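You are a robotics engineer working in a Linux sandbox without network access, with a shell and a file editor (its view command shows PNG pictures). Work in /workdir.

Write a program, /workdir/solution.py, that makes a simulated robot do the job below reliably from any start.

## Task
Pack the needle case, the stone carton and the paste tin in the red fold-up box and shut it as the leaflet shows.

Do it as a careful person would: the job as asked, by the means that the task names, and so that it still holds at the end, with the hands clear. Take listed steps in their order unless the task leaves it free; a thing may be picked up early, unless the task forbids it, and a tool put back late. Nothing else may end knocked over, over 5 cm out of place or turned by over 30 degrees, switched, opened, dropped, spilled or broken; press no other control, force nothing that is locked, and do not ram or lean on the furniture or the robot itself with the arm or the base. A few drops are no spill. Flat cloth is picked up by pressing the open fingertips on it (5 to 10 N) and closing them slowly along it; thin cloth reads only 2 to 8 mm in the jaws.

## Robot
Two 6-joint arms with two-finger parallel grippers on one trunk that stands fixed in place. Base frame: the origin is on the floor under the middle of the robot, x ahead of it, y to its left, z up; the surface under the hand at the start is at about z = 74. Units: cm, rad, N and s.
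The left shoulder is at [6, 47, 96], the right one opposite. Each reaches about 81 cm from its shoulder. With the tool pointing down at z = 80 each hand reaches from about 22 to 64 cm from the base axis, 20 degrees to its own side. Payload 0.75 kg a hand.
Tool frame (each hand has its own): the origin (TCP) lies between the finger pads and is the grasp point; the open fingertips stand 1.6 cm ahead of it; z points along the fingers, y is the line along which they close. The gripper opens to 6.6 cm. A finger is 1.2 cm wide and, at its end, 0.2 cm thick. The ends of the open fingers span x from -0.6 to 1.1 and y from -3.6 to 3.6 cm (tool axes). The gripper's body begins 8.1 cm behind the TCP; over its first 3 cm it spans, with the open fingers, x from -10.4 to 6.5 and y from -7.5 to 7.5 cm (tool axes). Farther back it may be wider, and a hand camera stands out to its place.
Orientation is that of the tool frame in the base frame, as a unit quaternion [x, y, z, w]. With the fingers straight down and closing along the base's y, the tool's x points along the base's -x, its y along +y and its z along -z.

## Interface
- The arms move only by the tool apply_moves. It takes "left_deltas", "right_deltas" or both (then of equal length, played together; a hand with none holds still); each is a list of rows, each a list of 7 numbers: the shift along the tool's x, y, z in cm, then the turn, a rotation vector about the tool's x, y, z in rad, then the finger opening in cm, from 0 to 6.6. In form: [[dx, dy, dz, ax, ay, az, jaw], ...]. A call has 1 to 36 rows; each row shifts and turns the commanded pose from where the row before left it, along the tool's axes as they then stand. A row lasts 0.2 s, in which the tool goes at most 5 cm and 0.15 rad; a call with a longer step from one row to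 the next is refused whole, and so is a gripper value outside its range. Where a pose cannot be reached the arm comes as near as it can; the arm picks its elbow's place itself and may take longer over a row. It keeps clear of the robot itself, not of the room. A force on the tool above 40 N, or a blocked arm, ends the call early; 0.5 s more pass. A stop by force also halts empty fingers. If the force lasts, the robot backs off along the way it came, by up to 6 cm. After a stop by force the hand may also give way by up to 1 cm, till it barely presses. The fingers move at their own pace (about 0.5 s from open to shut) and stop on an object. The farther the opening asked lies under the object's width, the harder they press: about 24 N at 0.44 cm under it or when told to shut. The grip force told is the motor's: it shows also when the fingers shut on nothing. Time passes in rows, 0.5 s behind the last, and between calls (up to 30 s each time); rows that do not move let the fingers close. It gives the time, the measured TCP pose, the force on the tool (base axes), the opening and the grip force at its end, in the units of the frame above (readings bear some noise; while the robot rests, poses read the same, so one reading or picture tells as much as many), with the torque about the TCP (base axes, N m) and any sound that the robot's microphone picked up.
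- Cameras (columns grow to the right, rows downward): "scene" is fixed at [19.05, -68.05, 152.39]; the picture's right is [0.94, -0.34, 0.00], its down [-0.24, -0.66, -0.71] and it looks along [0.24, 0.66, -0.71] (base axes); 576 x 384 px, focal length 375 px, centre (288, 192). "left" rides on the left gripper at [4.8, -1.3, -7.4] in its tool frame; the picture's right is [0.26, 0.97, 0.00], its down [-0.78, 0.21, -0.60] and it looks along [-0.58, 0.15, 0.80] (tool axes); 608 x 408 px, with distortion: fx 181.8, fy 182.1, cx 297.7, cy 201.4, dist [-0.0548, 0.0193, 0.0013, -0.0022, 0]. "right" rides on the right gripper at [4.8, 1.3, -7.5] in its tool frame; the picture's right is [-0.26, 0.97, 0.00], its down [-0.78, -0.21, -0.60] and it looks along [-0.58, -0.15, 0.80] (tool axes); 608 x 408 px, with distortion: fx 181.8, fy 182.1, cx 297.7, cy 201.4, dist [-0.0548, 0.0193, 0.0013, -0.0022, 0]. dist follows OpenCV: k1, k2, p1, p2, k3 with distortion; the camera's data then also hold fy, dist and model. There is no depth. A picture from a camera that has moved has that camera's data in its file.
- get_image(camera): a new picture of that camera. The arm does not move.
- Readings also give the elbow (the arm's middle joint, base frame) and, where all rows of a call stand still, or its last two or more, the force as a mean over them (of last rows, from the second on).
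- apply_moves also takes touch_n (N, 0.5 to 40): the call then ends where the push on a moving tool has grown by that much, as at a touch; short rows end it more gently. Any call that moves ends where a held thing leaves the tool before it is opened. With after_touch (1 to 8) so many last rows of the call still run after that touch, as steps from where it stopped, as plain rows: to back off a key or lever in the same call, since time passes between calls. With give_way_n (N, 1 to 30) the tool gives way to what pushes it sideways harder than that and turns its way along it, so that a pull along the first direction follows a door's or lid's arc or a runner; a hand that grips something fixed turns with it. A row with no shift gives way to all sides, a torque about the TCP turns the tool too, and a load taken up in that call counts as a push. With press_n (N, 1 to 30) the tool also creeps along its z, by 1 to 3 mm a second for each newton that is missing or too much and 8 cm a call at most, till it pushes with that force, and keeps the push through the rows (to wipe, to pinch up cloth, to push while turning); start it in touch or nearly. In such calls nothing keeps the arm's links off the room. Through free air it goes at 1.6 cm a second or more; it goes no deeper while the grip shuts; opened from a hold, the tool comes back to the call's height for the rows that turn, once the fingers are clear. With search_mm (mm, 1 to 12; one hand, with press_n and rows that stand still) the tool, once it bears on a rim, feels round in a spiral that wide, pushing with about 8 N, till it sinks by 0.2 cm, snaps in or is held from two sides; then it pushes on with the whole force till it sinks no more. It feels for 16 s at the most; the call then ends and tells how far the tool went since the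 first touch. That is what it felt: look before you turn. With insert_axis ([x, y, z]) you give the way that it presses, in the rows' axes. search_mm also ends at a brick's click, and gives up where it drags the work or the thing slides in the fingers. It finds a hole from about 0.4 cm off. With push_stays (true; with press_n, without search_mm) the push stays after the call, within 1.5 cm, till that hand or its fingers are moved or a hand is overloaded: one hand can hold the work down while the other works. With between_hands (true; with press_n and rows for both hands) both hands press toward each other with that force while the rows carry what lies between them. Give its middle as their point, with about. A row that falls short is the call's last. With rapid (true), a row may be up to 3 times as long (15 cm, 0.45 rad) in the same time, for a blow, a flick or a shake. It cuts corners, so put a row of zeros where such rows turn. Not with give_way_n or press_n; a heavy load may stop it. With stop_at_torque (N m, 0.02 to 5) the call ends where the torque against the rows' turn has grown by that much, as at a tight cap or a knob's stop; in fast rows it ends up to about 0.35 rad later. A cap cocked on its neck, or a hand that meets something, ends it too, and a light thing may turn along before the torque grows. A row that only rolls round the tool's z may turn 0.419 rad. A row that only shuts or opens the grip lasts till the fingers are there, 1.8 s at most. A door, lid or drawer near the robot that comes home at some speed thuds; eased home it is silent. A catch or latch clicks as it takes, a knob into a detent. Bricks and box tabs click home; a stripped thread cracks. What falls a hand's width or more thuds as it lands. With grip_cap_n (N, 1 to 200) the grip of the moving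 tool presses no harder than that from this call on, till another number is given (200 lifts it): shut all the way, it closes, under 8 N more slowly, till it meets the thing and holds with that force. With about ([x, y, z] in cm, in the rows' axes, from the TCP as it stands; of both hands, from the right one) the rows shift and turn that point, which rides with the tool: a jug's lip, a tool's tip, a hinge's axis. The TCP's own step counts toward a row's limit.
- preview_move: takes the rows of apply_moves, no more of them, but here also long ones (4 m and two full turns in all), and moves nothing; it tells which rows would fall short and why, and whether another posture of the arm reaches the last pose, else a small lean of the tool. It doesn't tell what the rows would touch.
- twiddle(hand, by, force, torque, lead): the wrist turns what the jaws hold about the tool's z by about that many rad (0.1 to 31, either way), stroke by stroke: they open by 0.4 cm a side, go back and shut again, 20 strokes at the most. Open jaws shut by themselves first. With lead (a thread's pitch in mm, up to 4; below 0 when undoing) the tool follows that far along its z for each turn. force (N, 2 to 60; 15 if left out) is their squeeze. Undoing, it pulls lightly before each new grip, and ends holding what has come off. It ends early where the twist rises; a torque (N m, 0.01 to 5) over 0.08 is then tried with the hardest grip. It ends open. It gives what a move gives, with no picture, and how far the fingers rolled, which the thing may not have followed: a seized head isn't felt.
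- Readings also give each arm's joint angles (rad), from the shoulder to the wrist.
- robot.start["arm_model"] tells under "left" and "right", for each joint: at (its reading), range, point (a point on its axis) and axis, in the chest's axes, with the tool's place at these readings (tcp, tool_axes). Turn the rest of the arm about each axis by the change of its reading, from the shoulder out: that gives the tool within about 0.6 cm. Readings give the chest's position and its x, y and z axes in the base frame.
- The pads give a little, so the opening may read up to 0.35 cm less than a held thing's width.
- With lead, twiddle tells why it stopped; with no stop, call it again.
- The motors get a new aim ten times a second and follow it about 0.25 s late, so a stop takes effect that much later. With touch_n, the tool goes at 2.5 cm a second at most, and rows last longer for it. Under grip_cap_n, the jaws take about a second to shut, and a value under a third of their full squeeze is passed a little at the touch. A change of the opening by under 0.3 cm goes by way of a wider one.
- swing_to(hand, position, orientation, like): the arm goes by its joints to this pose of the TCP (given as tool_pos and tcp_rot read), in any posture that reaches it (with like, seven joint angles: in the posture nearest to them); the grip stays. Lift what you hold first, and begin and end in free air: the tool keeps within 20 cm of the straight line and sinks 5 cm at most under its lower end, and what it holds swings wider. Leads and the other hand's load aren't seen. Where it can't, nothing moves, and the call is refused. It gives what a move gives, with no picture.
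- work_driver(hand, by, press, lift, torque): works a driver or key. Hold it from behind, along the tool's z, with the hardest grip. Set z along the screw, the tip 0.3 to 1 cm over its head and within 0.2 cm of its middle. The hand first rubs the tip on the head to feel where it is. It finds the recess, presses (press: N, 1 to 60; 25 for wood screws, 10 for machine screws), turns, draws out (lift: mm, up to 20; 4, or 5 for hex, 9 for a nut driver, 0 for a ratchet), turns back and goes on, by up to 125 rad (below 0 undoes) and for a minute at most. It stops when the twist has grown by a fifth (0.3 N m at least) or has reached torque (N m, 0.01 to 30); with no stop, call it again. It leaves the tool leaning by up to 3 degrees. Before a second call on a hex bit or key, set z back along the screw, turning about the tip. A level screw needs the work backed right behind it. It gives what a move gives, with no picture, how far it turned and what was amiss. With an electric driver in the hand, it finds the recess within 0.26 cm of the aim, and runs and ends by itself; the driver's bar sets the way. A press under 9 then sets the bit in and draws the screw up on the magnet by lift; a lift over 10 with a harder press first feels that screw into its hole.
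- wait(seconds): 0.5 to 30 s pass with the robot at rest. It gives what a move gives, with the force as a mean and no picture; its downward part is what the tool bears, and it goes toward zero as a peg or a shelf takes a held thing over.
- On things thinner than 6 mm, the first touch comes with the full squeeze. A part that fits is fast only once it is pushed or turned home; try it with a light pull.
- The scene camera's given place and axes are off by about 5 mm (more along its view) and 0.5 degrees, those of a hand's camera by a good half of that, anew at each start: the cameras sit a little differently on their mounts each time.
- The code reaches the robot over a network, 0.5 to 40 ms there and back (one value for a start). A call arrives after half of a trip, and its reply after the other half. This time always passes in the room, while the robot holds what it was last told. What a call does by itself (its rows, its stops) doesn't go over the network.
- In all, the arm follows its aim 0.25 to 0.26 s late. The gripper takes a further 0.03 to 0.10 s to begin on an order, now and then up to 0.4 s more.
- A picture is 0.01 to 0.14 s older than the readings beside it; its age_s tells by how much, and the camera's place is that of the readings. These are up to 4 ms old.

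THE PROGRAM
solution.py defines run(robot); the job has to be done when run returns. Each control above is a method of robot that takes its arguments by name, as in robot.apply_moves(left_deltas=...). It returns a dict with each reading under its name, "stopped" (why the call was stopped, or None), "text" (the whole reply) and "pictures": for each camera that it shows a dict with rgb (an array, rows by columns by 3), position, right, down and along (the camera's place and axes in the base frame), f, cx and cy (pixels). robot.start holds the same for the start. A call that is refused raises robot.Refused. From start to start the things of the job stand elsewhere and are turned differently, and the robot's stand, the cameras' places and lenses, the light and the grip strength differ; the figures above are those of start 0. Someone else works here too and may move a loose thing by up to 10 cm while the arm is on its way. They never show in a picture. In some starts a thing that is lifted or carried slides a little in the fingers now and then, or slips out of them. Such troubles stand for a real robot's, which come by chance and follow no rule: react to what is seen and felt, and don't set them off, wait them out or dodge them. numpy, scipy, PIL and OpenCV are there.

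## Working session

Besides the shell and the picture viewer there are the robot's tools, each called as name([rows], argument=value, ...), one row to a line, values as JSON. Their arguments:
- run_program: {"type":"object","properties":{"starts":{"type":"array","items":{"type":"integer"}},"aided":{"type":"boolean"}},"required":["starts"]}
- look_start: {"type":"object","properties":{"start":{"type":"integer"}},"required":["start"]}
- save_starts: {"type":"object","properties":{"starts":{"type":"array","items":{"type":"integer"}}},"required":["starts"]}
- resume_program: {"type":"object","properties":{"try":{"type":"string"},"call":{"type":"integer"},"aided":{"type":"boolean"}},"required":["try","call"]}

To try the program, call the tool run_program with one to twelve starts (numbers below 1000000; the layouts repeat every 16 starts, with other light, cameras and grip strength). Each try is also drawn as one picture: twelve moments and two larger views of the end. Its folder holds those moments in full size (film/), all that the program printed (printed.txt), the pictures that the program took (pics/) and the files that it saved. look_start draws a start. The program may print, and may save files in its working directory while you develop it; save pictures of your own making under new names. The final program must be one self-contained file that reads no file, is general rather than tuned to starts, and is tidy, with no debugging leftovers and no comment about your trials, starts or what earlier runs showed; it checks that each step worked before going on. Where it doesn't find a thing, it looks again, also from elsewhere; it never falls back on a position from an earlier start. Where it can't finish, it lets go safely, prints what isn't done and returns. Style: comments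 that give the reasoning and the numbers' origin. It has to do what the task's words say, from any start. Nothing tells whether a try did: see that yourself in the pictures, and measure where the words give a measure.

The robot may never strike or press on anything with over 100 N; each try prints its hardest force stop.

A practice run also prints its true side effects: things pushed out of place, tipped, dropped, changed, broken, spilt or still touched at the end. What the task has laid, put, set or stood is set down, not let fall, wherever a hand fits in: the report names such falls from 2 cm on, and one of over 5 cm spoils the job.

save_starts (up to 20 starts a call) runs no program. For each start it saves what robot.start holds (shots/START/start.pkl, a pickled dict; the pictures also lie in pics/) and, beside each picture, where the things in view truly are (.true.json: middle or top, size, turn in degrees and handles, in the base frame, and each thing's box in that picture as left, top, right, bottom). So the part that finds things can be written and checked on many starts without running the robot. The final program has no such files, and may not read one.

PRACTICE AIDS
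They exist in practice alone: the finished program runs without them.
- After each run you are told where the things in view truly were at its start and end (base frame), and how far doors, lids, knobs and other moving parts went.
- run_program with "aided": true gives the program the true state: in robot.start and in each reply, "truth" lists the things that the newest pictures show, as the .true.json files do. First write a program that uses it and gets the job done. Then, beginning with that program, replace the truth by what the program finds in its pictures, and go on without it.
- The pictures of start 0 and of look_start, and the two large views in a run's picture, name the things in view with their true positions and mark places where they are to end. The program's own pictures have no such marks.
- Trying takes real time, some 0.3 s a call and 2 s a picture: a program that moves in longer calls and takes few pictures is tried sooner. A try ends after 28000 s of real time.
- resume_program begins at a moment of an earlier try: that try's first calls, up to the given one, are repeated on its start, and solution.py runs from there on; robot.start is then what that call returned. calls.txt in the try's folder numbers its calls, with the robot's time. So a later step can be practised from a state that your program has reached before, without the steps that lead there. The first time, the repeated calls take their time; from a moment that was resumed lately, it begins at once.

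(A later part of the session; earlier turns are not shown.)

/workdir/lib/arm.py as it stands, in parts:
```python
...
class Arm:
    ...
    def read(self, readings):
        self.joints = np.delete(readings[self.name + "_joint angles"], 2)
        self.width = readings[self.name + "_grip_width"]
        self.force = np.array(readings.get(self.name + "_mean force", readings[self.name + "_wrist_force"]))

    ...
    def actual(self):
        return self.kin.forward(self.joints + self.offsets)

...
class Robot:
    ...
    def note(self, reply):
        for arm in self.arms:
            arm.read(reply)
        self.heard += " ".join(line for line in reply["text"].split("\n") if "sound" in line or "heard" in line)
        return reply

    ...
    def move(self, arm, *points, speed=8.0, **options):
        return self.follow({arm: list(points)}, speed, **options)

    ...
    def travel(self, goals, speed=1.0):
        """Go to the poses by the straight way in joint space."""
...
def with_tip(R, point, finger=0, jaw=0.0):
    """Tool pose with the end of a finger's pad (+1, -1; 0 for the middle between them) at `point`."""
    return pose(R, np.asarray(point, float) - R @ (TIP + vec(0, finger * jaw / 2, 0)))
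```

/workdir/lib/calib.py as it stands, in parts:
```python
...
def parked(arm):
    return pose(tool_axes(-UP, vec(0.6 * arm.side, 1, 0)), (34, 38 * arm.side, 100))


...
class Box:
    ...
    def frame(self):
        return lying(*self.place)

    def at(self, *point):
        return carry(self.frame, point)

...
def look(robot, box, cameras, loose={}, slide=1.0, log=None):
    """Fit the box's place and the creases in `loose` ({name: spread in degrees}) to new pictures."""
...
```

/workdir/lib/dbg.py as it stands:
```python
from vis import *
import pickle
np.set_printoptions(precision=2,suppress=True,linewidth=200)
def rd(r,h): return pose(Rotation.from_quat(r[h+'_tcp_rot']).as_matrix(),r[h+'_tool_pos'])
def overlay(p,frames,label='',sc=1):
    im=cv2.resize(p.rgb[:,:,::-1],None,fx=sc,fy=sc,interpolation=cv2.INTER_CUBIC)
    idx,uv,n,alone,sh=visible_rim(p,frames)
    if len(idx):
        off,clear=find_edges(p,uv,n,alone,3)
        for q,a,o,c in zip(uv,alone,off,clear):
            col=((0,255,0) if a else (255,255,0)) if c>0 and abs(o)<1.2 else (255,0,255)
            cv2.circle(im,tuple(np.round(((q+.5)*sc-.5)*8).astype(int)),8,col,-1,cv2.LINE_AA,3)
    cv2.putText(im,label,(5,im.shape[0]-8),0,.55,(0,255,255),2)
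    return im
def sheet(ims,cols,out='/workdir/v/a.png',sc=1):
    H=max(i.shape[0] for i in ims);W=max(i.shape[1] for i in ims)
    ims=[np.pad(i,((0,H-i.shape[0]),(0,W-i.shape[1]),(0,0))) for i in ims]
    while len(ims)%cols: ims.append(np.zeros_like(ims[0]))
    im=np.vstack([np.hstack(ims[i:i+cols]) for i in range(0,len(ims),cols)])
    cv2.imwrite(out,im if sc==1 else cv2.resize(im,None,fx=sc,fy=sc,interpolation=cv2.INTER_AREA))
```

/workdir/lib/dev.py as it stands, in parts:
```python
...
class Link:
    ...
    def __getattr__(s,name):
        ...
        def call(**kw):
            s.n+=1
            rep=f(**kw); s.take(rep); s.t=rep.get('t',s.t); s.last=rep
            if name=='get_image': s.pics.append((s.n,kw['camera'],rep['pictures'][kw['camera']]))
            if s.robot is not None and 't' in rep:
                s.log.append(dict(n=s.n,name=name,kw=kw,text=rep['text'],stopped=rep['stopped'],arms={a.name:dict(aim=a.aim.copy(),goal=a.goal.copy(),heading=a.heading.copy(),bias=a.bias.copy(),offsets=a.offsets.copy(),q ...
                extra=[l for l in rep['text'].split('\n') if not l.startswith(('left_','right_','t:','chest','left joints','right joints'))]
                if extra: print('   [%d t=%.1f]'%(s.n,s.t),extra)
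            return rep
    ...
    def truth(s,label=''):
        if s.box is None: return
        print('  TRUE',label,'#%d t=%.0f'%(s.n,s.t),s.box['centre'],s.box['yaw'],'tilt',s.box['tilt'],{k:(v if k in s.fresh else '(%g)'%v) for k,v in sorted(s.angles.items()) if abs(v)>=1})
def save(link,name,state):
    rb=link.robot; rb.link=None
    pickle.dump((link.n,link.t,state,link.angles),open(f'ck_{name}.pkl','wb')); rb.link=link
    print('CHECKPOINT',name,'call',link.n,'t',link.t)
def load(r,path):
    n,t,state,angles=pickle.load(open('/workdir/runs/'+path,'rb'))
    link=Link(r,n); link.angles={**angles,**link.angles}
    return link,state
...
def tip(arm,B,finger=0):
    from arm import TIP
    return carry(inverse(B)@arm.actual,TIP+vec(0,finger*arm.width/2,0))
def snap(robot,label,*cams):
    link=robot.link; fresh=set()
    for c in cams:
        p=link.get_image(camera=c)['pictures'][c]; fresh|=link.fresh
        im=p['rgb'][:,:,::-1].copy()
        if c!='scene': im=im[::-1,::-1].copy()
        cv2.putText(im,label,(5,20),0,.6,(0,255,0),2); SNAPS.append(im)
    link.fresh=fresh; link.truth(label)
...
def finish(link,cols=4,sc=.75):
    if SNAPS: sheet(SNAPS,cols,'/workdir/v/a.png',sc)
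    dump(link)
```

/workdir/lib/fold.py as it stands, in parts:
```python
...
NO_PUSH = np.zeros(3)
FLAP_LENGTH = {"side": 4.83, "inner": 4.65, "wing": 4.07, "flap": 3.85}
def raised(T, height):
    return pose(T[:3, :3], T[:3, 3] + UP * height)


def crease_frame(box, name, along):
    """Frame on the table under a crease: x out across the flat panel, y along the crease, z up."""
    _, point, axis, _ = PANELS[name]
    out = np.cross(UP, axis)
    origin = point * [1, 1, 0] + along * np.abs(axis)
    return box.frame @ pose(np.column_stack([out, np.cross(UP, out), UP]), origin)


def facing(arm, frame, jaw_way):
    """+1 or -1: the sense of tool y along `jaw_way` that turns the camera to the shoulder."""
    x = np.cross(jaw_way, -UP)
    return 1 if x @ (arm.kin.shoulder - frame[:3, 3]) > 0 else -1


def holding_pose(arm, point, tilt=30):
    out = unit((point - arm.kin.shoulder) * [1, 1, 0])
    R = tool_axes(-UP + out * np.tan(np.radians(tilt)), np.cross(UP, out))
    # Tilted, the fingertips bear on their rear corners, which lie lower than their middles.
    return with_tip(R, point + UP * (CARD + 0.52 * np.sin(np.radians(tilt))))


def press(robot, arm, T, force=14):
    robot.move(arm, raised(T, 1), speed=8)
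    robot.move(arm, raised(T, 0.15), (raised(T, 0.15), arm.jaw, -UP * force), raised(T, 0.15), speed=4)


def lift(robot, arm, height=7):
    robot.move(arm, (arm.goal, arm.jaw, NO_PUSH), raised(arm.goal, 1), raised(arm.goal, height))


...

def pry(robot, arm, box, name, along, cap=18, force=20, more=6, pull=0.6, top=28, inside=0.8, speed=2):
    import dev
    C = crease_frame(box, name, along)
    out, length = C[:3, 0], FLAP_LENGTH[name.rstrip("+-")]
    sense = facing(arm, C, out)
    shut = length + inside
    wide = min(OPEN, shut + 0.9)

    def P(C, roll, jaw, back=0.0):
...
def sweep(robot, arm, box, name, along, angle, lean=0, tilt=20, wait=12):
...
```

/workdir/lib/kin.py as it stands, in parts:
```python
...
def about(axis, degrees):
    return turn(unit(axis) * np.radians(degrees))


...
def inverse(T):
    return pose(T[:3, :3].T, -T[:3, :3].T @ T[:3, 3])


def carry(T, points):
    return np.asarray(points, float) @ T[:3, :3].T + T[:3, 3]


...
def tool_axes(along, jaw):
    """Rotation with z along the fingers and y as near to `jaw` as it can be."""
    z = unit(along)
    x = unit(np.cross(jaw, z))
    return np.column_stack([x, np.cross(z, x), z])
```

```bash
cd /workdir; cat runs/021_start9/printed.txt | cut -c1-200
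```

```text
   side+ down in [-1.15 -0.48  0.45] out [ 5.44 -0.48 -0.01] 6.6 [ 2.18 -3.58 25.1 ] 0.0 -0.8939653242036244
   side+ shut in [ 0.16 -0.4   0.32] out [ 5.23 -0.48  0.04] 5.08 [ 13.15 -12.85  28.4 ] 6.9 -0.242624456749523
   side+ 0.32 in [-0.08 -0.16  0.31] out [ 4.67 -0.17  0.93] 4.79 [ 8.46 -7.1  19.8 ] 7.9 0.6306607998255725
   side+ 0.66 in [-0.07 -0.08  0.37] out [ 4.42 -0.09  1.91] 4.75 [10.45 -7.37 19.9 ] 7.1 0.6117108430698008
   side+ 1.0 in [-0.12 -0.06  0.43] out [ 3.95 -0.07  2.81] 4.72 [10.87 -6.78 22.9 ] 4.3 0.5431368502900156
  TRUE side+ pried #45 t=94 [39.4, 7.9, 74.1] -177.0 tilt 0 {'side+': 34.7}
   side- down in [-0.95 -0.11  0.62] out [ 5.52 -0.05  0.04] 6.5 [ 7.34 -7.56 26.6 ] 0.0 -0.6447081518604569
   side- shut in [-0.03  0.27  0.48] out [4.57 0.28 0.11] 4.62 [10.13 -6.56  5.37] 1.9 -0.3747316260600098
   side- 0.32 in [-0.43  0.41  0.32] out [4.04 0.45 0.76] 4.49 [10.47 -5.01 10.7 ] 0.0 0.3228596124748032
   side- 0.66 in [-0.55  0.44  0.37] out [3.7  0.48 1.71] 4.46 [ 9.92 -6.09 10.1 ] 0.0 0.24488307991546837
   side- 1.0 in [-0.61  0.53  0.4 ] out [3.25 0.58 2.56] 4.42 [ 8.02 -6.09  9.5 ] 0.1 0.12405775094031557
  TRUE side- pried #56 t=111 [39.0, 7.8, 74.2] -176.0 tilt 0 {'side+': 11.7}
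   wing+ down in [-1.9   0.29  0.54] out [4.68 0.29 0.05] 6.6 [-0.58 -2.36 29.6 ] 0.1 -1.2240265855345211
   wing+ shut in [-0.77  0.16  0.35] out [4.6  0.22 0.07] 5.38 [15.87  8.52 29.12] 10.3 -0.4931976315618715
   wing+ 0.32 in [-0.96  0.12  0.32] out [3.98 0.13 0.95] 4.98 [12.14  7.9  21.5 ] 10.9 0.7332134800223834
   wing+ 0.66 in [-0.96  0.1   0.36] out [3.62 0.12 1.96] 4.85 [ 9.88  5.86 22.1 ] 11.9 0.610510203644349
   wing+ 1.0 in [-0.98  0.06  0.41] out [2.71 0.05 2.54] 4.26 [ 9.18  4.61 19.8 ] 0.1 0.3098588363657211
  TRUE wing+ pried #68 t=132 [39.0, 7.7, 74.2] -177.0 tilt 0 {'side+': 11.7, 'wing+': 13.9}
   wing- down in [-1.54 -0.03  0.7 ] out [ 4.93 -0.11  0.06] 6.5 [ 0.5   1.37 25.9 ] 0.0 -0.7138718045878366
   wing- shut in [-0.63 -0.2   0.5 ] out [ 3.87 -0.2   0.12] 4.52 [16.16  7.72  5.03] 3.0 -0.17382311456971805
   wing- 0.32 in [-0.99 -0.33  0.34] out [ 3.38 -0.34  0.77] 4.39 [10.02  5.5  10.  ] 0.1 0.34484752423965803
   wing- 0.66 in [-1.14 -0.39  0.36] out [ 3.02 -0.41  1.65] 4.36 [11.1   5.22  9.1 ] 0.1 0.24153021940920794
   wing- 1.0 in [-1.31 -0.45  0.43] out [ 2.45 -0.47  2.55] 4.32 [ 8.02  5.64 10.4 ] 0.0 0.14750258773324007
  TRUE wing- pried #79 t=150 [38.9, 7.7, 74.2] -177.0 tilt 0 {'side+': 11.7, 'wing+': 13.9, 'wing-': 1.6}
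   flap down in [-1.99  0.1   0.71] out [4.58 0.08 0.13] 6.6 [ 0.62  0.37 33.6 ] 0.0 -1.2474385731228126
   flap shut in [-0.18  0.14  0.38] out [4.6  0.08 0.09] 4.79 [14.68 -9.61 27.86] 8.0 -0.7990649879225146
   flap 0.32 in [-0.53  0.24  0.38] out [3.7  0.21 0.89] 4.26 [10.02 -5.55 19.6 ] 0.0 0.4361420707834112
   flap 0.66 in [-0.52  0.31  0.45] out [3.45 0.28 1.79] 4.19 [ 9.59 -6.02 20.8 ] 0.1 0.3716143867071305
   flap 1.0 in [-0.57  0.2   0.45] out [2.98 0.17 2.53] 4.12 [10.86 -6.59 22.3 ] 0.1 0.32383507155041685
  TRUE flap pried #90 t=168 [38.9, 8.1, 74.2] -177.0 tilt 0 {'side+': '(11.7)', 'wing+': 13.8, 'wing-': 1.4}
  TRUE end #93 t=172 [38.7, 8.6, 74.2] -177.0 tilt 0 {'side+': '(11.7)', 'wing+': 13.8, 'wing-': 1.4}
```

```bash
cd /workdir; cp lib/fold.py lib/fold_old.py; python - <<'EOF'
s=open('lib/fold.py').read()
s=s[:s.index('def pry(')]
s+='''class Crease:
    """Hand poses for folding a flat panel with one fingertip standing on the panel next to it."""

    def __init__(self, arm, box, name, along, inside):
        self.frame, self.length, self.inside = crease_frame(box, name, along), FLAP_LENGTH[name.rstrip("+-")], inside
        self.sense = facing(arm, self.frame, self.frame[:3, 0])

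    def pivot(self, roll):
        return vec(-self.inside, CARD + 0.2 * np.sin(np.radians(max(roll, 0))))

    def hand(self, roll, width):
        R = about(-self.frame[:3, 1], roll) @ tool_axes(-UP, self.sense * self.frame[:3, 0])
        x, z = self.pivot(roll)
        return with_tip(R, carry(self.frame, (x, 0, z)), -self.sense, width)

    def edge(self, angle):
        c, s = np.cos(np.radians(angle)), np.sin(np.radians(angle))
        return vec(self.length * c + CARD / 2 * s, self.length * s + CARD / 2 * (1 - c))

    def chord(self, angle):
        """Roll and opening at which the outer fingertip lies at the panel's edge."""
        x, z = self.edge(angle) - self.pivot(0.75 * angle)
        return np.degrees(np.arctan2(z, x)), np.hypot(x, z)

    def span(self, angle, roll):
        """Opening at which the outer finger's pad touches the panel's edge."""
        return (self.edge(angle) - self.pivot(roll)) @ vec(np.cos(np.radians(roll)), np.sin(np.radians(roll)))


def fold_flat(robot, arm, box, name, along, final, inside, force=13, cap=11, first=55, hold=8):
    import dev
    c = Crease(arm, box, name, along, inside)
    def rep(s): print("  ", name, s, "in", dev.tip(arm, c.frame, -c.sense), "out", dev.tip(arm, c.frame, c.sense), arm.width, c.frame[:3,:3].T@arm.force, robot.link.last[arm.name + "_finger_force"], round(c.frame[:3,1]@robot.link.last[arm.name + "_moment"],2))
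    level = -1.7
    robot.travel({arm: raised(c.hand(level, OPEN), 8)})
    robot.move(arm, (raised(c.hand(level, OPEN), 3), OPEN), grip_cap_n=cap)
    look(robot, box, [arm])
    c = Crease(arm, box, name, along, inside)
    T = c.hand(level, OPEN)
    robot.move(arm, raised(T, 0.7), raised(T, 0.1), (T, OPEN, -UP * force), speed=4); rep("down")
    for attempt in range(3):
        shut = c.chord(0)[1]
        T = c.hand(level, shut)
        robot.move(arm, (T, shut - 1.2), T, T, T); rep("shut")
        way = arm.actual[:3, 1] * c.sense
        dip = level - np.degrees(0.37 / shut + way[2])
        path = [c.hand(dip, shut)] * 2 + [c.hand(*c.chord(a)) for a in np.r_[0, 2, np.arange(5, first + 1, 5)]]
        robot.move(arm, *path, speed=5); rep("rolled")
        dev.snap(robot, name + " pried", arm.name)
        held = arm.width > arm.jaw + 0.25
        roll = c.chord(first)[0]
        robot.move(arm, (c.hand(roll, OPEN), OPEN), *[c.hand(r, OPEN) for r in np.linspace(roll, 0 if held else level, 8)], speed=8); rep("back")
        if held:
            break
    angles = np.linspace(25, final, 14)
    rolls = np.interp(angles, [25, 50, 90, final], [0, 12, 20, min(final - 90, 55)])
    path, jaw = [], OPEN
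    for a, roll in zip(angles, rolls):
        width = c.span(a, roll)
        if width - 0.4 < jaw - 0.32:
            jaw = max(width - 0.4, 0)
        path.append((c.hand(roll, width), jaw))
    robot.move(arm, *path[:7], speed=6); rep("half")
    dev.snap(robot, name + " half", arm.name)
    robot.move(arm, *path[7:], (path[-1][0], max(jaw - 0.35, 0)), speed=6); rep("over")
    robot.note(robot.link.wait(seconds=hold))
    dev.snap(robot, name + " over", arm.name, "scene")
    robot.move(arm, (arm.goal, arm.jaw, NO_PUSH), (raised(c.hand(rolls[-1], 2.2), 0.5), 2.2), (raised(c.hand(30, 4), 0.7), 4),
               (raised(c.hand(10, 5), 1), 5), raised(c.hand(0, 5), 8), grip_cap_n=200)
    box.angles[name] = 0.58 * final
    look(robot, box, [arm], {name: 8})
    print("seen", box.place, box.angles[name]); robot.link.truth()
'''
open('lib/fold.py','w').write(s)
EOF
cat > solution.py <<'EOF'
import sys; sys.path.insert(0,'/workdir/lib')
from fold import *
import dev
def run(r):
    link,(robot,box)=dev.load(r,'018_start9/ck_drag.pkl'); robot.link=link; link.robot=robot
    L,R=robot.arms
    fold_flat(robot,L,box,'inner',0,145,1.45)
    fold_flat(robot,L,box,'side-',-2,134,1.25)
    fold_flat(robot,L,box,'side+',-2,134,1.25)
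    dev.save(link,'sides',(robot,box))
    dev.finish(link,4,.6)
EOF
```

```text
(no output)
```

resume_program(try="018_start9", call=36, aided=true)

```text
start 9: the program ran to its end; ended at 218 s after 72 calls; force stops 1, the hardest at 40 N; side effects: none; picture: runs/022_start9/film.png
truly, at the start (base frame, cm): needle case middle [55.4, 38.8, 74.9], turned 116.0 degrees; red fold-up box inside top [44.0, 9.5, 74.3], turned -180.0 degrees; stone carton middle [51.8, -41.3, 75.0], turned 166.0 degrees; paste tin middle [37.2, 41.7, 75.0], turned -68.0 degrees; red fold-up box middle [44.0, 9.6, 74.1], turned -180.0 degrees; red fold-up box inner wall middle [44.0, 26.1, 74.1], turned to 0.0 degrees (shut 90.0, open 0.0); red fold-up box wall top middle [44.0, 23.5, 74.1], turned to -0.0 degrees (shut 90.0, open 0.0); red fold-up box right back ear middle [32.5, -1.4, 74.1], turned to 0.0 degrees (shut 90.0, open 0.0); red fold-up box right lid wing middle [33.5, -12.3, 74.1], turned to 0.0 degrees (shut 90.0, open 0.0); red fold-up box front wall middle [44.0, 20.7, 74.1], turned to -0.0 degrees (shut 90.0, open 0.0); red fold-up box right front ear middle [32.4, 20.9, 74.1], turned to -0.0 degrees (shut 90.0, open 0.0); red fold-up box left front ear middle [55.5, 20.9, 74.1], turned to -0.0 degrees (shut 90.0, open 0.0); red fold-up box right side middle [32.4, 9.6, 74.1], turned to 0.0 degrees (shut 90.0, open 0.0); red fold-up box lid middle [44.0, -12.0, 74.1], turned to 0.0 degrees (shut 90.0, open 0.0); red fold-up box back wall middle [44.0, -1.4, 74.1], turned to -0.0 degrees (shut 90.0, open 0.0); red fold-up box lid flap middle [44.1, -22.1, 74.1], turned to 0.0 degrees (shut 90.0, open 0.0)
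truly, at the end (base frame, cm): needle case middle [55.4, 38.8, 74.9], turned 116.0 degrees; red fold-up box inside top [39.0, 3.8, 74.3], turned 178.0 degrees; stone carton middle [51.8, -41.3, 75.0], turned 166.0 degrees; paste tin middle [37.2, 41.7, 75.0], turned -68.0 degrees; red fold-up box middle [39.0, 4.0, 74.2], turned 178.0 degrees; red fold-up box right side middle [28.6, 4.3, 76.2], turned to 57.5 degrees (shut 90.0, open 0.0); red fold-up box right front ear middle [28.8, 15.5, 76.1], turned to -1.3 degrees (shut 90.0, open 0.0); red fold-up box right back ear middle [28.3, -6.7, 76.2], turned to 0.2 degrees (shut 90.0, open 0.0); red fold-up box front wall middle [39.3, 15.1, 74.2], turned to 0.4 degrees (shut 90.0, open 0.0); red fold-up box wall top middle [39.4, 17.8, 74.2], turned to 8.1 degrees (shut 90.0, open 0.0); red fold-up box inner wall middle [39.5, 20.3, 75.1], turned to 12.4 degrees (shut 90.0, open 0.0); red fold-up box back wall middle [38.7, -7.1, 74.2], turned to -0.0 degrees (shut 90.0, open 0.0); red fold-up box left side middle [50.6, 3.7, 74.2], turned to 1.1 degrees (shut 90.0, open 0.0); red fold-up box right lid wing middle [27.9, -17.6, 74.2], turned to 0.5 degrees (shut 90.0, open 0.0); red fold-up box left front ear middle [50.9, 14.9, 74.2], turned to 0.5 degrees (shut 90.0, open 0.0); red fold-up box lid flap middle [38.1, -27.7, 74.1], turned to 0.0 degrees (shut 90.0, open 0.0)
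truly, parts that move: red fold-up box inner wall turns from 90 (shut) to 0 (open) degrees: 0 at the start, 0 to 37.3 on the way, 12.4 at the end; red fold-up box wall top turns from 90 (shut) to 0 (open) degrees: -0 at the start, -0 to 30.1 on the way, 8.1 at the end; red fold-up box right back ear turns from 90 (shut) to 0 (open) degrees: 0 at the start, 0 to 0.3 on the way, 0.2 at the end; red fold-up box right lid wing turns from 90 (shut) to 0 (open) degrees: 0 at the start, 0 to 0.6 on the way, 0.5 at the end; red fold-up box front wall turns from 90 (shut) to 0 (open) degrees: -0 at the start, -1.1 to 0.8 on the way, 0.4 at the end; red fold-up box right front ear turns from 90 (shut) to 0 (open) degrees: -0 at the start, -1.3 to 0.2 on the way, -1.3 at the end; red fold-up box left front ear turns from 90 (shut) to 0 (open) degrees: -0 at the start, -0 to 0.5 on the way, 0.5 at the end; red fold-up box right side turns from 90 (shut) to 0 (open) degrees: 0 at the start, 0 to 65.7 on the way, 57.5 at the end
] ['stops so far: 1, the hardest at 40 N']
   side+ shut in [-1.16 -0.5   0.27] out [ 4.68 -0.45  0.11] 5.84 [  5.61 -11.82  21.1 ] 9.5 0.68
   [90 t=183.7] ['stops so far: 1, the hardest at 40 N']
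   side+ rolled in [-0.82 -0.26  0.4 ] out [ 2.72 -0.28  3.52] 4.72 [ 8.29 -9.29 18.  ] 0.1 0.2
  TRUE side+ pried #91 t=184 [38.0, 5.2, 74.1] -176.0 tilt 0 {'inner': 12.0, 'side+': 14.4, 'top': 7.8}
   [92 t=186.1] ['stops so far: 1, the hardest at 40 N']
   side+ back in [-1.21 -0.09  0.27] out [ 5.39 -0.15  0.1 ] 6.6 [-3.4  8.9  5.9] 0.1 0.24
   [93 t=187.5] ['stops so far: 1, the hardest at 40 N']
   side+ shut in [-0.98 -0.12  0.32] out [ 4.17 -0.17  0.15] 5.15 [ 3.51 -4.57 10.47] 0.0 0.33
   [94 t=191.0] ['stops so far: 1, the hardest at 40 N']
   side+ rolled in [-0.91 -0.14  0.44] out [ 2.6  -0.16  3.48] 4.65 [ 6.74 -7.36 17.9 ] 0.0 0.22
  TRUE side+ pried #95 t=191 [38.0, 5.1, 74.1] -176.0 tilt 0 {'inner': 12.1, 'side+': 15.3, 'top': 7.8}
   [96 t=193.4] ['stops so far: 1, the hardest at 40 N']
   side+ back in [-1.06 -0.03  0.26] out [ 5.53 -0.02  0.11] 6.6 [-1.13  6.01  6.6 ] 0.0 0.21
   [97 t=194.7] ['stops so far: 1, the hardest at 40 N']
   side+ shut in [-0.98 -0.01  0.31] out [ 4.04 -0.06  0.15] 5.02 [ 2.53 -4.22 11.19] 0.3 0.34
   [98 t=198.3] ['stops so far: 1, the hardest at 40 N']
   side+ rolled in [-0.82 -0.04  0.4 ] out [ 2.72 -0.06  3.48] 4.69 [ 7.37 -8.21 18.2 ] 0.1 0.45
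  TRUE side+ pried #99 t=198 [38.0, 5.1, 74.1] -176.0 tilt 0 {'inner': 12.2, 'side+': 60.7, 'top': 7.9}
   [100 t=200.7] ['stops so far: 1, the hardest at 40 N']
   side+ back in [-1.2   0.04  0.25] out [5.37 0.02 0.07] 6.57 [-1.13  8.52  7.1 ] 0.1 0.23
   [101 t=202.8] ['stops so far: 1, the hardest at 40 N']
   side+ half in [-1.21  0.15  0.38] out [3.32 0.11 1.82] 4.75 [ 9.95 -9.82 22.5 ] 9.5 0.42
  TRUE side+ half #102 t=203 [38.4, 4.9, 74.1] -175.0 tilt 0 {'inner': 12.2, 'side+': 36.7, 'top': 8.0}
   [103 t=205.0] ['stops so far: 1, the hardest at 40 N']
   side+ over in [-2.01  0.7   0.43] out [1.16 0.64 3.57] 4.46 [ 14.41 -12.99  31.6 ] 9.4 0.18
   [104 t=213.5] ['stops so far: 1, the hardest at 40 N']
  TRUE side+ over #106 t=214 [39.4, 4.5, 74.1] -175.0 tilt 0 {'inner': 12.3, 'side+': 65.7, 'top': 8.0}
   [107 t=217.6] ['stops so far: 1, the hardest at 40 N']
seen [ 36.48   5.08 186.15] 80.4487385531993
  TRUE  #108 t=218 [39.0, 4.0, 74.2] 178.0 tilt 0 {'front ear+': -1.3, 'inner': 12.4, 'side+': 57.5, 'side-': 1.1, 'top': 8.1}
CHECKPOINT sides call 108 t 217.6
```

```bash
cd /workdir; cat runs/022_start9/printed.txt | cut -c1-220
```

```text
   inner down in [-1.2  -0.28  0.31] out [ 5.36 -0.26  0.07] 6.57 [-1.46 -3.94 19.9 ] 0.0 0.52
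   inner shut in [-1.16 -0.25  0.32] out [ 4.62 -0.18  0.13] 5.78 [ 3.14 -0.72 15.91] 9.6 0.36
   inner rolled in [-0.81 -0.22  0.45] out [ 3.03 -0.19  3.56] 4.95 [10.89  4.36 18.3 ] 1.6 0.36
  TRUE inner pried #43 t=92 [39.3, 7.6, 74.1] -178.0 tilt 0 {'inner': 17.7, 'top': 25.9}
   inner back in [-1.14 -0.17  0.37] out [ 5.38 -0.14  0.16] 6.53 [-3.59 -7.06  5.3 ] 0.0 0.14
   inner shut in [-0.88 -0.04  0.28] out [4.14 0.02 0.1 ] 5.02 [ 5.27  3.56 14.53] 5.0 0.37
   inner rolled in [-0.93 -0.11  0.5 ] out [ 2.82 -0.08  3.58] 4.85 [10.41  7.28 18.5 ] 0.0 0.34
  TRUE inner pried #47 t=100 [39.2, 7.5, 74.1] -178.0 tilt 0 {'inner': 21.1, 'top': 30.1}
   inner back in [-1.29 -0.23  0.39] out [ 5.24 -0.2   0.18] 6.53 [-3.96 -6.24  6.2 ] 0.0 0.24
   inner shut in [-1.03 -0.03  0.35] out [4.09 0.06 0.18] 5.12 [ 1.8   1.36 12.73] 0.4 0.43
   inner rolled in [-1.01 -0.01  0.45] out [2.86 0.02 3.58] 4.98 [10.98  6.66 18.8 ] 3.8 0.33
  TRUE inner pried #51 t=107 [39.2, 7.6, 74.2] -178.0 tilt 0 {'inner': 18.3, 'top': 26.5}
   inner back in [-1.16 -0.19  0.41] out [ 5.4  -0.19  0.23] 6.57 [-1.82 -5.43  7.4 ] 0.1 0.24
   inner half in [-1.59 -0.35  0.38] out [ 3.22 -0.32  2.  ] 5.08 [12.17  6.41 22.3 ] 9.3 0.43
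  TRUE inner half #54 t=111 [39.4, 6.9, 74.2] -178.0 tilt 0 {'inner': 9.8, 'top': 14.7}
   [55 t=113.3] ['stops so far: 1, the hardest at 40 N', 'stopped in row 8 (left hand): the force on the tool passed its limit at 40 N (the readings are from after the stop); the commanded pose is now the measured one']
STOP stopped in row 8 (left hand): the force on the tool passed its limit at 40 N (the readings are from after the stop); the commanded pose is now the measured one []
   inner over in [-2.3  -0.67  0.67] out [ 0.5  -0.63  4.23] 4.52 [-6.98 -4.22  5.9 ] 4.5 -0.09
   [56 t=121.9] ['stops so far: 1, the hardest at 40 N']
  TRUE inner over #58 t=122 [39.8, 5.8, 74.2] -178.0 tilt 0 {'inner': 35.6, 'top': 20.1}
   [59 t=125.5] ['stops so far: 1, the hardest at 40 N']
seen [ 39.76   9.14 183.21] 80.13810865924046
  TRUE  #60 t=126 [39.4, 5.6, 74.2] -178.0 tilt 0 {'front': -1.1, 'inner': 11.4, 'top': 7.1}
   [61 t=129.4] ['stops so far: 1, the hardest at 40 N']
   [62 t=130.7] ['stops so far: 1, the hardest at 40 N']
   [64 t=133.4] ['stops so far: 1, the hardest at 40 N']
   side- down in [-1.37  0.05  0.32] out [5.19 0.05 0.11] 6.57 [-5.27  6.77 21.2 ] 0.0 0.49
   [65 t=134.7] ['stops so far: 1, the hardest at 40 N']
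   side- shut in [-1.41  0.05  0.3 ] out [4.83 0.05 0.09] 6.24 [10.81 -8.49  8.39] 9.7 0.48
   [66 t=138.3] ['stops so far: 1, the hardest at 40 N']
   side- rolled in [-1.02  0.42  0.44] out [2.6  0.49 3.51] 4.75 [ 7.69 -6.49  5.6 ] 0.0 -0.01
  TRUE side- pried #67 t=138 [38.8, 5.7, 74.1] -177.0 tilt 0 {'inner': 11.6, 'top': 7.3}
   [68 t=140.7] ['stops so far: 1, the hardest at 40 N']
   side- back in [-1.36  0.14  0.39] out [5.24 0.08 0.17] 6.6 [-7.71  6.09 19.8 ] 0.1 0.56
   [69 t=142.0] ['stops so far: 1, the hardest at 40 N']
   side- shut in [-1.13  0.19  0.34] out [4.01 0.19 0.14] 5.15 [ 8.52 -7.98  9.18] 2.9 0.36
   [70 t=145.6] ['stops so far: 1, the hardest at 40 N']
   side- rolled in [-1.11  0.39  0.43] out [2.55 0.47 3.56] 4.82 [ 7.76 -6.99  5.4 ] 0.1 0.0
  TRUE side- pried #71 t=146 [38.4, 5.6, 74.1] -176.0 tilt 0 {'inner': 11.8, 'top': 7.5}
   [72 t=147.9] ['stops so far: 1, the hardest at 40 N']
   side- back in [-1.46  0.28  0.3 ] out [5.13 0.21 0.09] 6.6 [-7.23  7.77 19.8 ] 0.0 0.61
   [73 t=149.3] ['stops so far: 1, the hardest at 40 N']
   side- shut in [-1.25  0.16  0.34] out [3.87 0.15 0.14] 5.12 [ 6.56 -5.82  9.23] 0.4 0.42
   [74 t=152.8] ['stops so far: 1, the hardest at 40 N']
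   side- rolled in [-1.1   0.44  0.33] out [2.55 0.52 3.43] 4.79 [ 6.03 -7.71  5.8 ] 0.0 -0.05
  TRUE side- pried #75 t=153 [38.2, 5.7, 74.1] -176.0 tilt 0 {'inner': 11.9, 'top': 7.6}
   [76 t=155.2] ['stops so far: 1, the hardest at 40 N']
   side- back in [-1.45  0.28  0.31] out [5.14 0.23 0.08] 6.6 [-8.14  7.41 20.4 ] 0.2 0.59
   [77 t=157.4] ['stops so far: 1, the hardest at 40 N']
   side- half in [-1.38  0.34  0.32] out [1.91 0.36 1.31] 3.43 [ 2.35 -1.12  9.2 ] 0.1 0.1
  TRUE side- half #78 t=157 [37.9, 5.6, 74.2] -176.0 tilt 0 {'inner': 11.9, 'top': 7.6}
   [79 t=159.7] ['stops so far: 1, the hardest at 40 N']
   side- over in [-0.93  0.35  0.38] out [-0.93  0.35  0.38] 0.0 [ 1.14 -1.16 17.2 ] 0.0 -0.07
   [80 t=168.2] ['stops so far: 1, the hardest at 40 N']
  TRUE side- over #82 t=168 [38.4, 5.8, 74.2] -176.0 tilt 0 {'inner': 11.9, 'top': 7.7}
   [83 t=172.2] ['stops so far: 1, the hardest at 40 N']
seen [ 39.9    6.28 180.93] 71.48872215593973
  TRUE  #84 t=172 [37.6, 5.4, 74.1] -176.0 tilt 0 {'inner': 12.0, 'top': 7.7}
   [85 t=174.3] ['stops so far: 1, the hardest at 40 N']
   [86 t=175.6] ['stops so far: 1, the hardest at 40 N']
   [88 t=178.3] ['stops so far: 1, the hardest at 40 N']
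   side+ down in [-1.21 -0.5   0.26] out [ 5.32 -0.45  0.05] 6.53 [ 3.12 -8.68 22.2 ] 0.0 0.69
   [89 t=179.7] ['stops so far: 1, the hardest at 40 N']
   side+ shut in [-1.16 -0.5   0.27] out [ 4.68 -0.45  0.11] 5.84 [  5.61 -11.82  21.1 ] 9.5 0.68
   [90 t=183.7] ['stops so far: 1, the hardest at 40 N']
   side+ rolled in [-0.82 -0.26  0.4 ] out [ 2.72 -0.28  3.52] 4.72 [ 8.29 -9.29 18.  ] 0.1 0.2
  TRUE side+ pried #91 t=184 [38.0, 5.2, 74.1] -176.0 tilt 0 {'inner': 12.0, 'side+': 14.4, 'top': 7.8}
   [92 t=186.1] ['stops so far: 1, the hardest at 40 N']
   side+ back in [-1.21 -0.09  0.27] out [ 5.39 -0.15  0.1 ] 6.6 [-3.4  8.9  5.9] 0.1 0.24
   [93 t=187.5] ['stops so far: 1, the hardest at 40 N']
   side+ shut in [-0.98 -0.12  0.32] out [ 4.17 -0.17  0.15] 5.15 [ 3.51 -4.57 10.47] 0.0 0.33
   [94 t=191.0] ['stops so far: 1, the hardest at 40 N']
   side+ rolled in [-0.91 -0.14  0.44] out [ 2.6  -0.16  3.48] 4.65 [ 6.74 -7.36 17.9 ] 0.0 0.22
  TRUE side+ pried #95 t=191 [38.0, 5.1, 74.1] -176.0 tilt 0 {'inner': 12.1, 'side+': 15.3, 'top': 7.8}
   [96 t=193.4] ['stops so far: 1, the hardest at 40 N']
   side+ back in [-1.06 -0.03  0.26] out [ 5.53 -0.02  0.11] 6.6 [-1.13  6.01  6.6 ] 0.0 0.21
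   [97 t=194.7] ['stops so far: 1, the hardest at 40 N']
   side+ shut in [-0.98 -0.01  0.31] out [ 4.04 -0.06  0.15] 5.02 [ 2.53 -4.22 11.19] 0.3 0.34
   [98 t=198.3] ['stops so far: 1, the hardest at 40 N']
   side+ rolled in [-0.82 -0.04  0.4 ] out [ 2.72 -0.06  3.48] 4.69 [ 7.37 -8.21 18.2 ] 0.1 0.45
  TRUE side+ pried #99 t=198 [38.0, 5.1, 74.1] -176.0 tilt 0 {'inner': 12.2, 'side+': 60.7, 'top': 7.9}
   [100 t=200.7] ['stops so far: 1, the hardest at 40 N']
   side+ back in [-1.2   0.04  0.25] out [5.37 0.02 0.07] 6.57 [-1.13  8.52  7.1 ] 0.1 0.23
   [101 t=202.8] ['stops so far: 1, the hardest at 40 N']
   side+ half in [-1.21  0.15  0.38] out [3.32 0.11 1.82] 4.75 [ 9.95 -9.82 22.5 ] 9.5 0.42
  TRUE side+ half #102 t=203 [38.4, 4.9, 74.1] -175.0 tilt 0 {'inner': 12.2, 'side+': 36.7, 'top': 8.0}
   [103 t=205.0] ['stops so far: 1, the hardest at 40 N']
   side+ over in [-2.01  0.7   0.43] out [1.16 0.64 3.57] 4.46 [ 14.41 -12.99  31.6 ] 9.4 0.18
   [104 t=213.5] ['stops so far: 1, the hardest at 40 N']
  TRUE side+ over #106 t=214 [39.4, 4.5, 74.1] -175.0 tilt 0 {'inner': 12.3, 'side+': 65.7, 'top': 8.0}
   [107 t=217.6] ['stops so far: 1, the hardest at 40 N']
seen [ 36.48   5.08 186.15] 80.4487385531993
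  TRUE  #108 t=218 [39.0, 4.0, 74.2] 178.0 tilt 0 {'front ear+': -1.3, 'inner': 12.4, 'side+': 57.5, 'side-': 1.1, 'top': 8.1}
CHECKPOINT sides call 108 t 217.6
```

View /workdir/v/a.png

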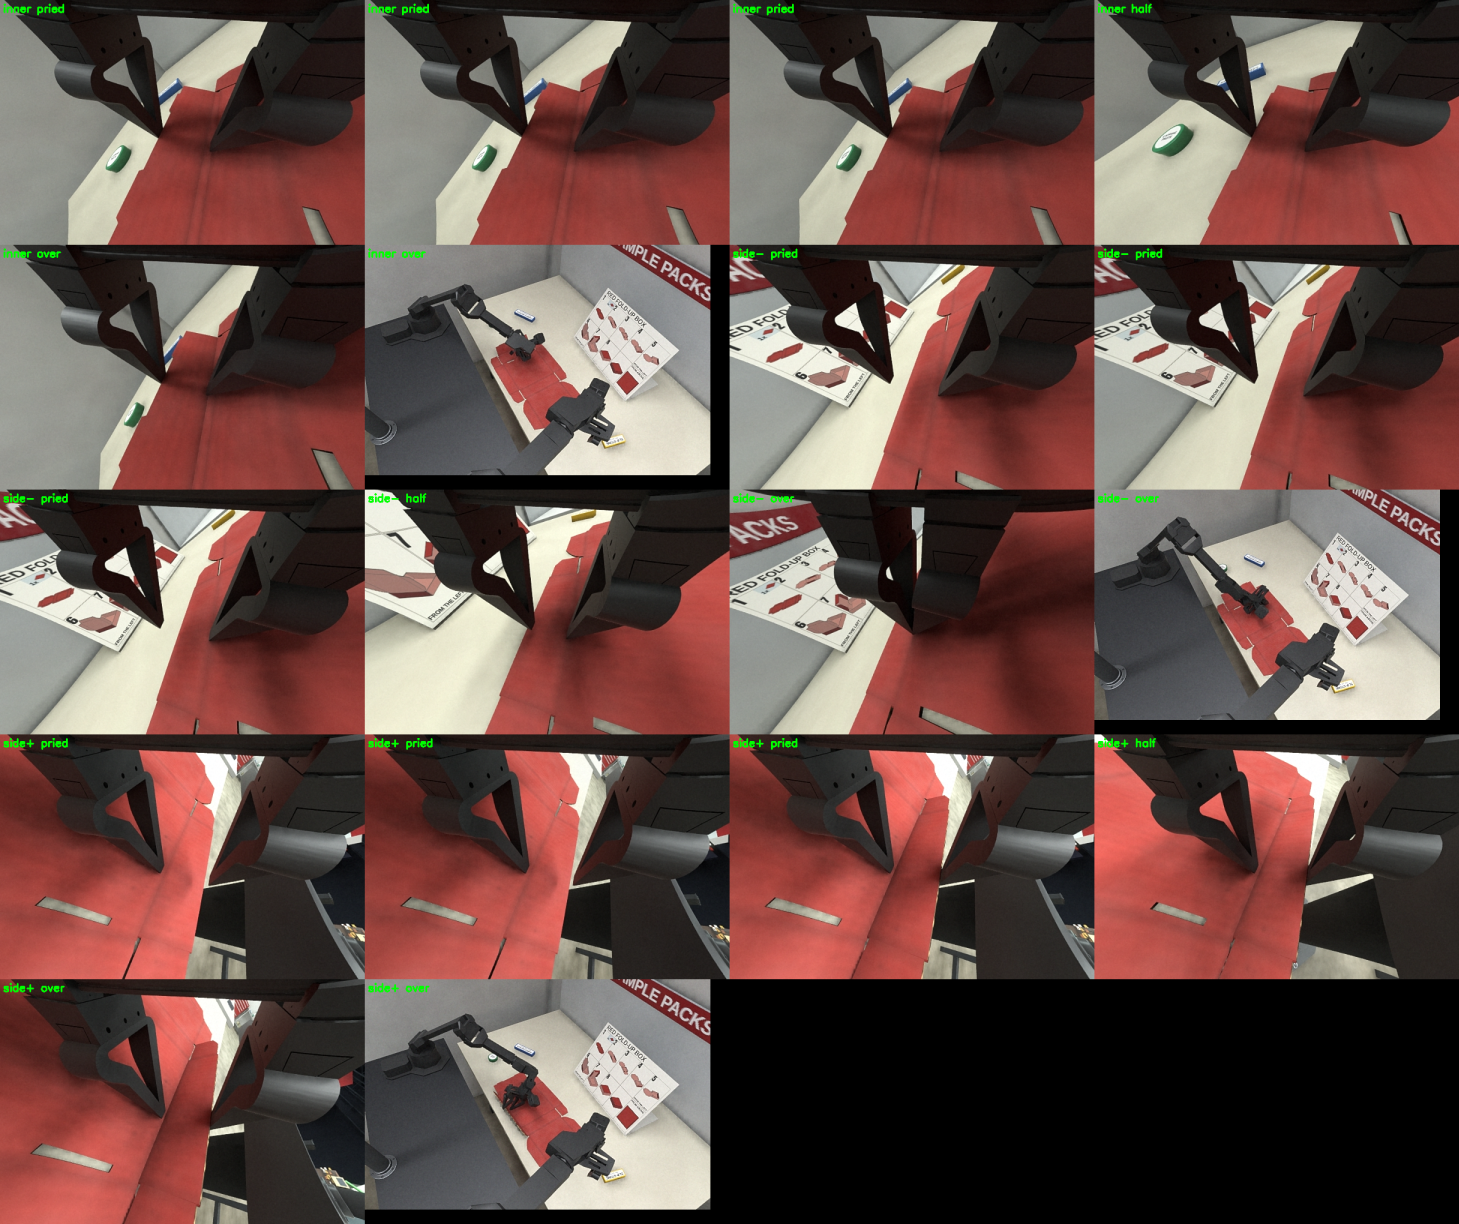

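```bash
cd /workdir; python - <<'EOF'
s=open('lib/fold.py').read()
s=s[:s.index('class Crease')]
s+='''def sweep(robot, arm, box, name, along, final, lean=6, tilt=0, push=11, hold=8, length=None):
    import dev
    length = length or FLAP_LENGTH[name.rstrip("+-")]
    C = crease_frame(box, name, along)
    out = C[:3, 0]
    sense = facing(arm, C, out)
    away = C[:3, 1] * np.sign(C[:3, 1] @ (C[:3, 3] - arm.kin.shoulder))
    R = tool_axes(-UP - out * np.tan(np.radians(lean)) + away * np.tan(np.radians(tilt)), sense * out)
    low = 0.2 * np.sin(np.radians(lean)) + 0.52 * np.sin(np.radians(tilt))

    def P(x, z):
        return with_tip(R, carry(C, (x, 0, z + low)), sense, OPEN)
    def rep(s): print("  ", name, s, dev.tip(arm, C, sense), arm.width, C[:3,:3].T@arm.force, [a.force for a in robot.arms if a is not arm])
    robot.travel({arm: P(length + 0.7, 8)})
    robot.move(arm, (P(length + 0.7, 3), OPEN))
    look(robot, box, [arm])
    C = crease_frame(box, name, along)
    for attempt in range(3):
        robot.move(arm, P(length + 0.7, 0.8), P(length + 0.6, 0.15), P(length, 0.15), (P(length, 0.15), OPEN, -3 * out), speed=3); rep("edge")
        robot.move(arm, (P(length, 0), OPEN, -4 * out - 7 * UP), speed=3); rep("down")
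        way = [(P(length, 0), OPEN, -push * out - 3 * UP), (P(length, 0), OPEN, -push * out)]
        for a in np.radians([4, 8, 12, 17, 23, 30]):
            way.append((P(length * np.cos(a), length * np.sin(a)), OPEN, -push * out + UP * min(1.0, 5 * a)))
        robot.move(arm, *way, speed=4); rep("30")
        dev.snap(robot, name + " 30", arm.name)
        if carry(inverse(C) @ arm.actual, TIP + vec(0, sense * arm.width / 2, 0))[0] > length * np.cos(a) - 0.8:
            break
        robot.move(arm, (P(length + 0.7, 3.5), OPEN, NO_PUSH))
    way = []
    for a in np.linspace(35, final, 16):
        c, s = np.cos(np.radians(a)), np.sin(np.radians(a))
        r = np.interp(a, [40, 90], [length, length - 1.1])
        x = length * c if a < 90 else r * c
        force = np.interp(a, [35, 70], [push, 5]) * (-out if a < 90 else -out * s + UP * c)
        way.append((P(x + 0.15 * s, r * s + 0.15 * (1 - c)), OPEN, force))
    robot.move(arm, *way, speed=5); rep("over")
    robot.note(robot.link.wait(seconds=hold))
    dev.snap(robot, name + " swept", arm.name)
    robot.move(arm, *[(T, OPEN, NO_PUSH) for T, _, _ in way[:4:-2]], P(2.5, 7), speed=8)
    box.angles[name] = 0.58 * final
    look(robot, box, [arm], {name: 8})
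    print("seen", box.place, box.angles[name]); robot.link.truth()


def hold_down(robot, arm, box, point, force=18, tilt=30):
    T = holding_pose(arm, box.at(*point), tilt)
    robot.travel({arm: raised(T, 8)})
    press(robot, arm, T, force)
'''
open('lib/fold.py','w').write(s)
s=open('lib/dev.py').read()
s=s.replace("'left joints','right joints'))","'left joints','right joints','stops so far'))")
open('lib/dev.py','w').write(s)
EOF
cat > solution.py <<'EOF'
import sys; sys.path.insert(0,'/workdir/lib')
from fold import *
import dev
def run(r):
    link,(robot,box)=dev.load(r,'018_start9/ck_drag.pkl'); robot.link=link; link.robot=robot
    L,R=robot.arms
    robot.travel({L:parked(L)})
    hold_down(robot,R,box,(3,5,0))
    sweep(robot,L,box,'side-',-5,134,tilt=12)
    robot.travel({L:parked(L)})
    lift(robot,R)
    hold_down(robot,R,box,(-3,5,0))
    sweep(robot,L,box,'side+',-5,134)
    robot.travel({L:parked(L)})
    lift(robot,R)
    dev.save(link,'sides',(robot,box))
    dev.finish(link,4,.6)
EOF
```

```text
(no output)
```

resume_program(try="018_start9", call=36, aided=true)

```text
start 9: the program ran to its end; ended at 187 s after 57 calls; force stops 0; side effects: none; picture: runs/023_start9/film.png
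truly, at the start (base frame, cm): needle case middle [55.4, 38.8, 74.9], turned 116.0 degrees; red fold-up box inside top [44.0, 9.5, 74.3], turned -180.0 degrees; stone carton middle [51.8, -41.3, 75.0], turned 166.0 degrees; paste tin middle [37.2, 41.7, 75.0], turned -68.0 degrees; red fold-up box middle [44.0, 9.6, 74.1], turned -180.0 degrees; red fold-up box inner wall middle [44.0, 26.1, 74.1], turned to 0.0 degrees (shut 90.0, open 0.0); red fold-up box wall top middle [44.0, 23.5, 74.1], turned to -0.0 degrees (shut 90.0, open 0.0); red fold-up box right back ear middle [32.5, -1.4, 74.1], turned to 0.0 degrees (shut 90.0, open 0.0); red fold-up box right lid wing middle [33.5, -12.3, 74.1], turned to 0.0 degrees (shut 90.0, open 0.0); red fold-up box front wall middle [44.0, 20.7, 74.1], turned to -0.0 degrees (shut 90.0, open 0.0); red fold-up box right front ear middle [32.4, 20.9, 74.1], turned to -0.0 degrees (shut 90.0, open 0.0); red fold-up box left front ear middle [55.5, 20.9, 74.1], turned to -0.0 degrees (shut 90.0, open 0.0); red fold-up box right side middle [32.4, 9.6, 74.1], turned to 0.0 degrees (shut 90.0, open 0.0); red fold-up box lid middle [44.0, -12.0, 74.1], turned to 0.0 degrees (shut 90.0, open 0.0); red fold-up box back wall middle [44.0, -1.4, 74.1], turned to -0.0 degrees (shut 90.0, open 0.0); red fold-up box lid flap middle [44.1, -22.1, 74.1], turned to 0.0 degrees (shut 90.0, open 0.0)
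truly, at the end (base frame, cm): needle case middle [55.4, 38.8, 74.9], turned 116.0 degrees; red fold-up box inside top [39.5, 8.0, 74.3], turned -179.0 degrees; stone carton middle [51.8, -41.3, 75.0], turned 166.0 degrees; paste tin middle [37.2, 41.7, 75.0], turned -68.0 degrees; red fold-up box middle [39.5, 8.2, 74.1], turned -179.0 degrees; red fold-up box back wall middle [39.7, -2.9, 74.1], turned to -0.0 degrees (shut 90.0, open 0.0); red fold-up box left side middle [51.1, 8.4, 74.2], turned to 0.1 degrees (shut 90.0, open 0.0); red fold-up box left back ear middle [51.3, -2.6, 74.2], turned to 0.1 degrees (shut 90.0, open 0.0); red fold-up box right side middle [27.9, 7.9, 74.2], turned to 0.1 degrees (shut 90.0, open 0.0); red fold-up box right back ear middle [28.2, -3.1, 74.2], turned to 0.2 degrees (shut 90.0, open 0.0); red fold-up box lid middle [40.0, -13.5, 74.1], turned to 0.0 degrees (shut 90.0, open 0.0); red fold-up box front wall middle [39.3, 19.2, 74.2], turned to 0.0 degrees (shut 90.0, open 0.0); red fold-up box left lid wing middle [50.5, -13.6, 74.2], turned to 0.0 degrees (shut 90.0, open 0.0); red fold-up box left front ear middle [50.8, 19.6, 74.2], turned to 0.0 degrees (shut 90.0, open 0.0); red fold-up box wall top middle [39.2, 22.0, 74.2], turned to -0.0 degrees (shut 90.0, open 0.0); red fold-up box right lid wing middle [29.4, -14.0, 74.2], turned to 0.0 degrees (shut 90.0, open 0.0)
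truly, parts that move: red fold-up box inner wall turns from 90 (shut) to 0 (open) degrees: 0 at the start, 0 to 0 on the way, -0 at the end; red fold-up box wall top turns from 90 (shut) to 0 (open) degrees: -0 at the start, -0 to -0 on the way, -0 at the end; red fold-up box right back ear turns from 90 (shut) to 0 (open) degrees: 0 at the start, 0 to 0.2 on the way, 0.2 at the end; red fold-up box right lid wing turns from 90 (shut) to 0 (open) degrees: 0 at the start, 0 to 0.1 on the way, 0 at the end; red fold-up box front wall turns from 90 (shut) to 0 (open) degrees: -0 at the start, -0 to -0 on the way, 0 at the end; red fold-up box right front ear turns from 90 (shut) to 0 (open) degrees: -0 at the start, -0 to 0.1 on the way, 0.1 at the end; red fold-up box left front ear turns from 90 (shut) to 0 (open) degrees: -0 at the start, -0 to -0 on the way, 0 at the end; red fold-up box right side turns from 90 (shut) to 0 (open) degrees: 0 at the start, 0 to 0.3 on the way, 0.1 at the end
   side- edge [ 4.85 -0.01  0.26] 6.6 [10.23 -5.15  3.8 ] [array([ 2.8,  4.4, 23.4])]
   side- down [4.75 0.08 0.14] 6.6 [ 1.68  2.44 14.2 ] [array([ 2.2,  5.2, 23.2])]
   side- 30 [ 2.61 -0.38  1.8 ] 6.6 [ 8.97 -6.9  -4.1 ] [array([-0.6,  1.9, 23.3])]
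  TRUE side- 30 #47 t=101 [39.1, 8.1, 74.1] -178.0 tilt 0 {}
   side- edge [5.07 0.34 0.2 ] 6.6 [12.57 -4.22  2.2 ] [array([ 0.4,  1.4, 23.5])]
   side- down [5.04 0.39 0.22] 6.6 [11.81 -2.8  13.2 ] [array([-0.1,  3.1, 22.3])]
   side- 30 [ 2.56 -0.37  1.9 ] 6.6 [ 9.08 -6.71 -4.4 ] [array([ 0.3,  2.2, 23.7])]
  TRUE side- 30 #52 t=108 [39.1, 8.1, 74.1] -178.0 tilt 0 {}
   side- edge [5.   0.4  0.18] 6.6 [13.71 -3.06  3.3 ] [array([ 0.5,  1.4, 25. ])]
   side- down [4.8 0.4 0.2] 6.6 [-1.52  5.35 14.5 ] [array([ 0.8,  4. , 23.2])]
   side- 30 [ 2.68 -0.29  1.83] 6.6 [ 8.88 -6.8  -3.9 ] [array([ 0.3,  3.3, 23.9])]
  TRUE side- 30 #57 t=115 [39.1, 8.1, 74.1] -178.0 tilt 0 {}
   side- over [-3.38  0.37  1.78] 6.6 [ 7.49 -6.25 -3.7 ] [array([ 0.1,  3.2, 24.8])]
  TRUE side- swept #61 t=129 [39.1, 8.1, 74.1] -178.0 tilt 0 {}
seen [ 39.3    8.57 182.73] 77.81923495979281
  TRUE  #63 t=132 [39.1, 8.1, 74.1] -178.0 tilt 0 {}
   side+ edge [4.78 0.13 0.17] 6.6 [ 6.7  -2.48  0.8 ] [array([ 3.2,  3. , 22.2])]
   side+ down [4.77 0.14 0.01] 6.6 [ 2.77  4.09 21.3 ] [array([ 3.2,  4.3, 21.3])]
   side+ 30 [3.01 0.26 2.79] 6.6 [ 0.82  0.37 -4.2 ] [array([ 2.6,  1.6, 23.9])]
  TRUE side+ 30 #75 t=151 [39.4, 8.1, 74.1] -179.0 tilt 0 {}
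   side+ edge [4.55 0.03 0.16] 6.6 [ 4.17 -3.18  0.3 ] [array([ 1.6,  3. , 22.6])]
   side+ down [4.54 0.09 0.04] 6.6 [ 1.92  0.52 17.2 ] [array([ 4.5,  3.5, 21.7])]
   side+ 30 [3.09 0.2  2.72] 6.6 [-0.36  1.02 -4.9 ] [array([ 0.5, -0.9, 23.6])]
  TRUE side+ 30 #80 t=158 [39.4, 8.0, 74.1] -179.0 tilt 0 {}
   side+ edge [4.49 0.06 0.18] 6.6 [ 5.54 -3.94  2.1 ] [array([ 1. , -0.7, 22.5])]
   side+ down [4.49 0.03 0.  ] 6.6 [ 0.13  5.5  18.5 ] [array([ 2.4,  2.1, 21.7])]
   side+ 30 [3.   0.16 2.75] 6.6 [ 0.43  0.68 -4.8 ] [array([ 0.6, -0.7, 24.8])]
  TRUE side+ 30 #85 t=166 [39.4, 8.0, 74.1] -179.0 tilt 0 {}
   side+ over [-2.67 -0.17  2.43] 6.6 [ 3.72 -4.26  1.7 ] [array([ 0. ,  0.1, 23.1])]
  TRUE side+ swept #89 t=180 [39.4, 8.0, 74.1] -179.0 tilt 0 {}
seen [ 39.73   8.52 181.58] 81.34774781421949
  TRUE  #91 t=182 [39.4, 8.0, 74.1] -179.0 tilt 0 {}
CHECKPOINT sides call 93 t 187.3
```

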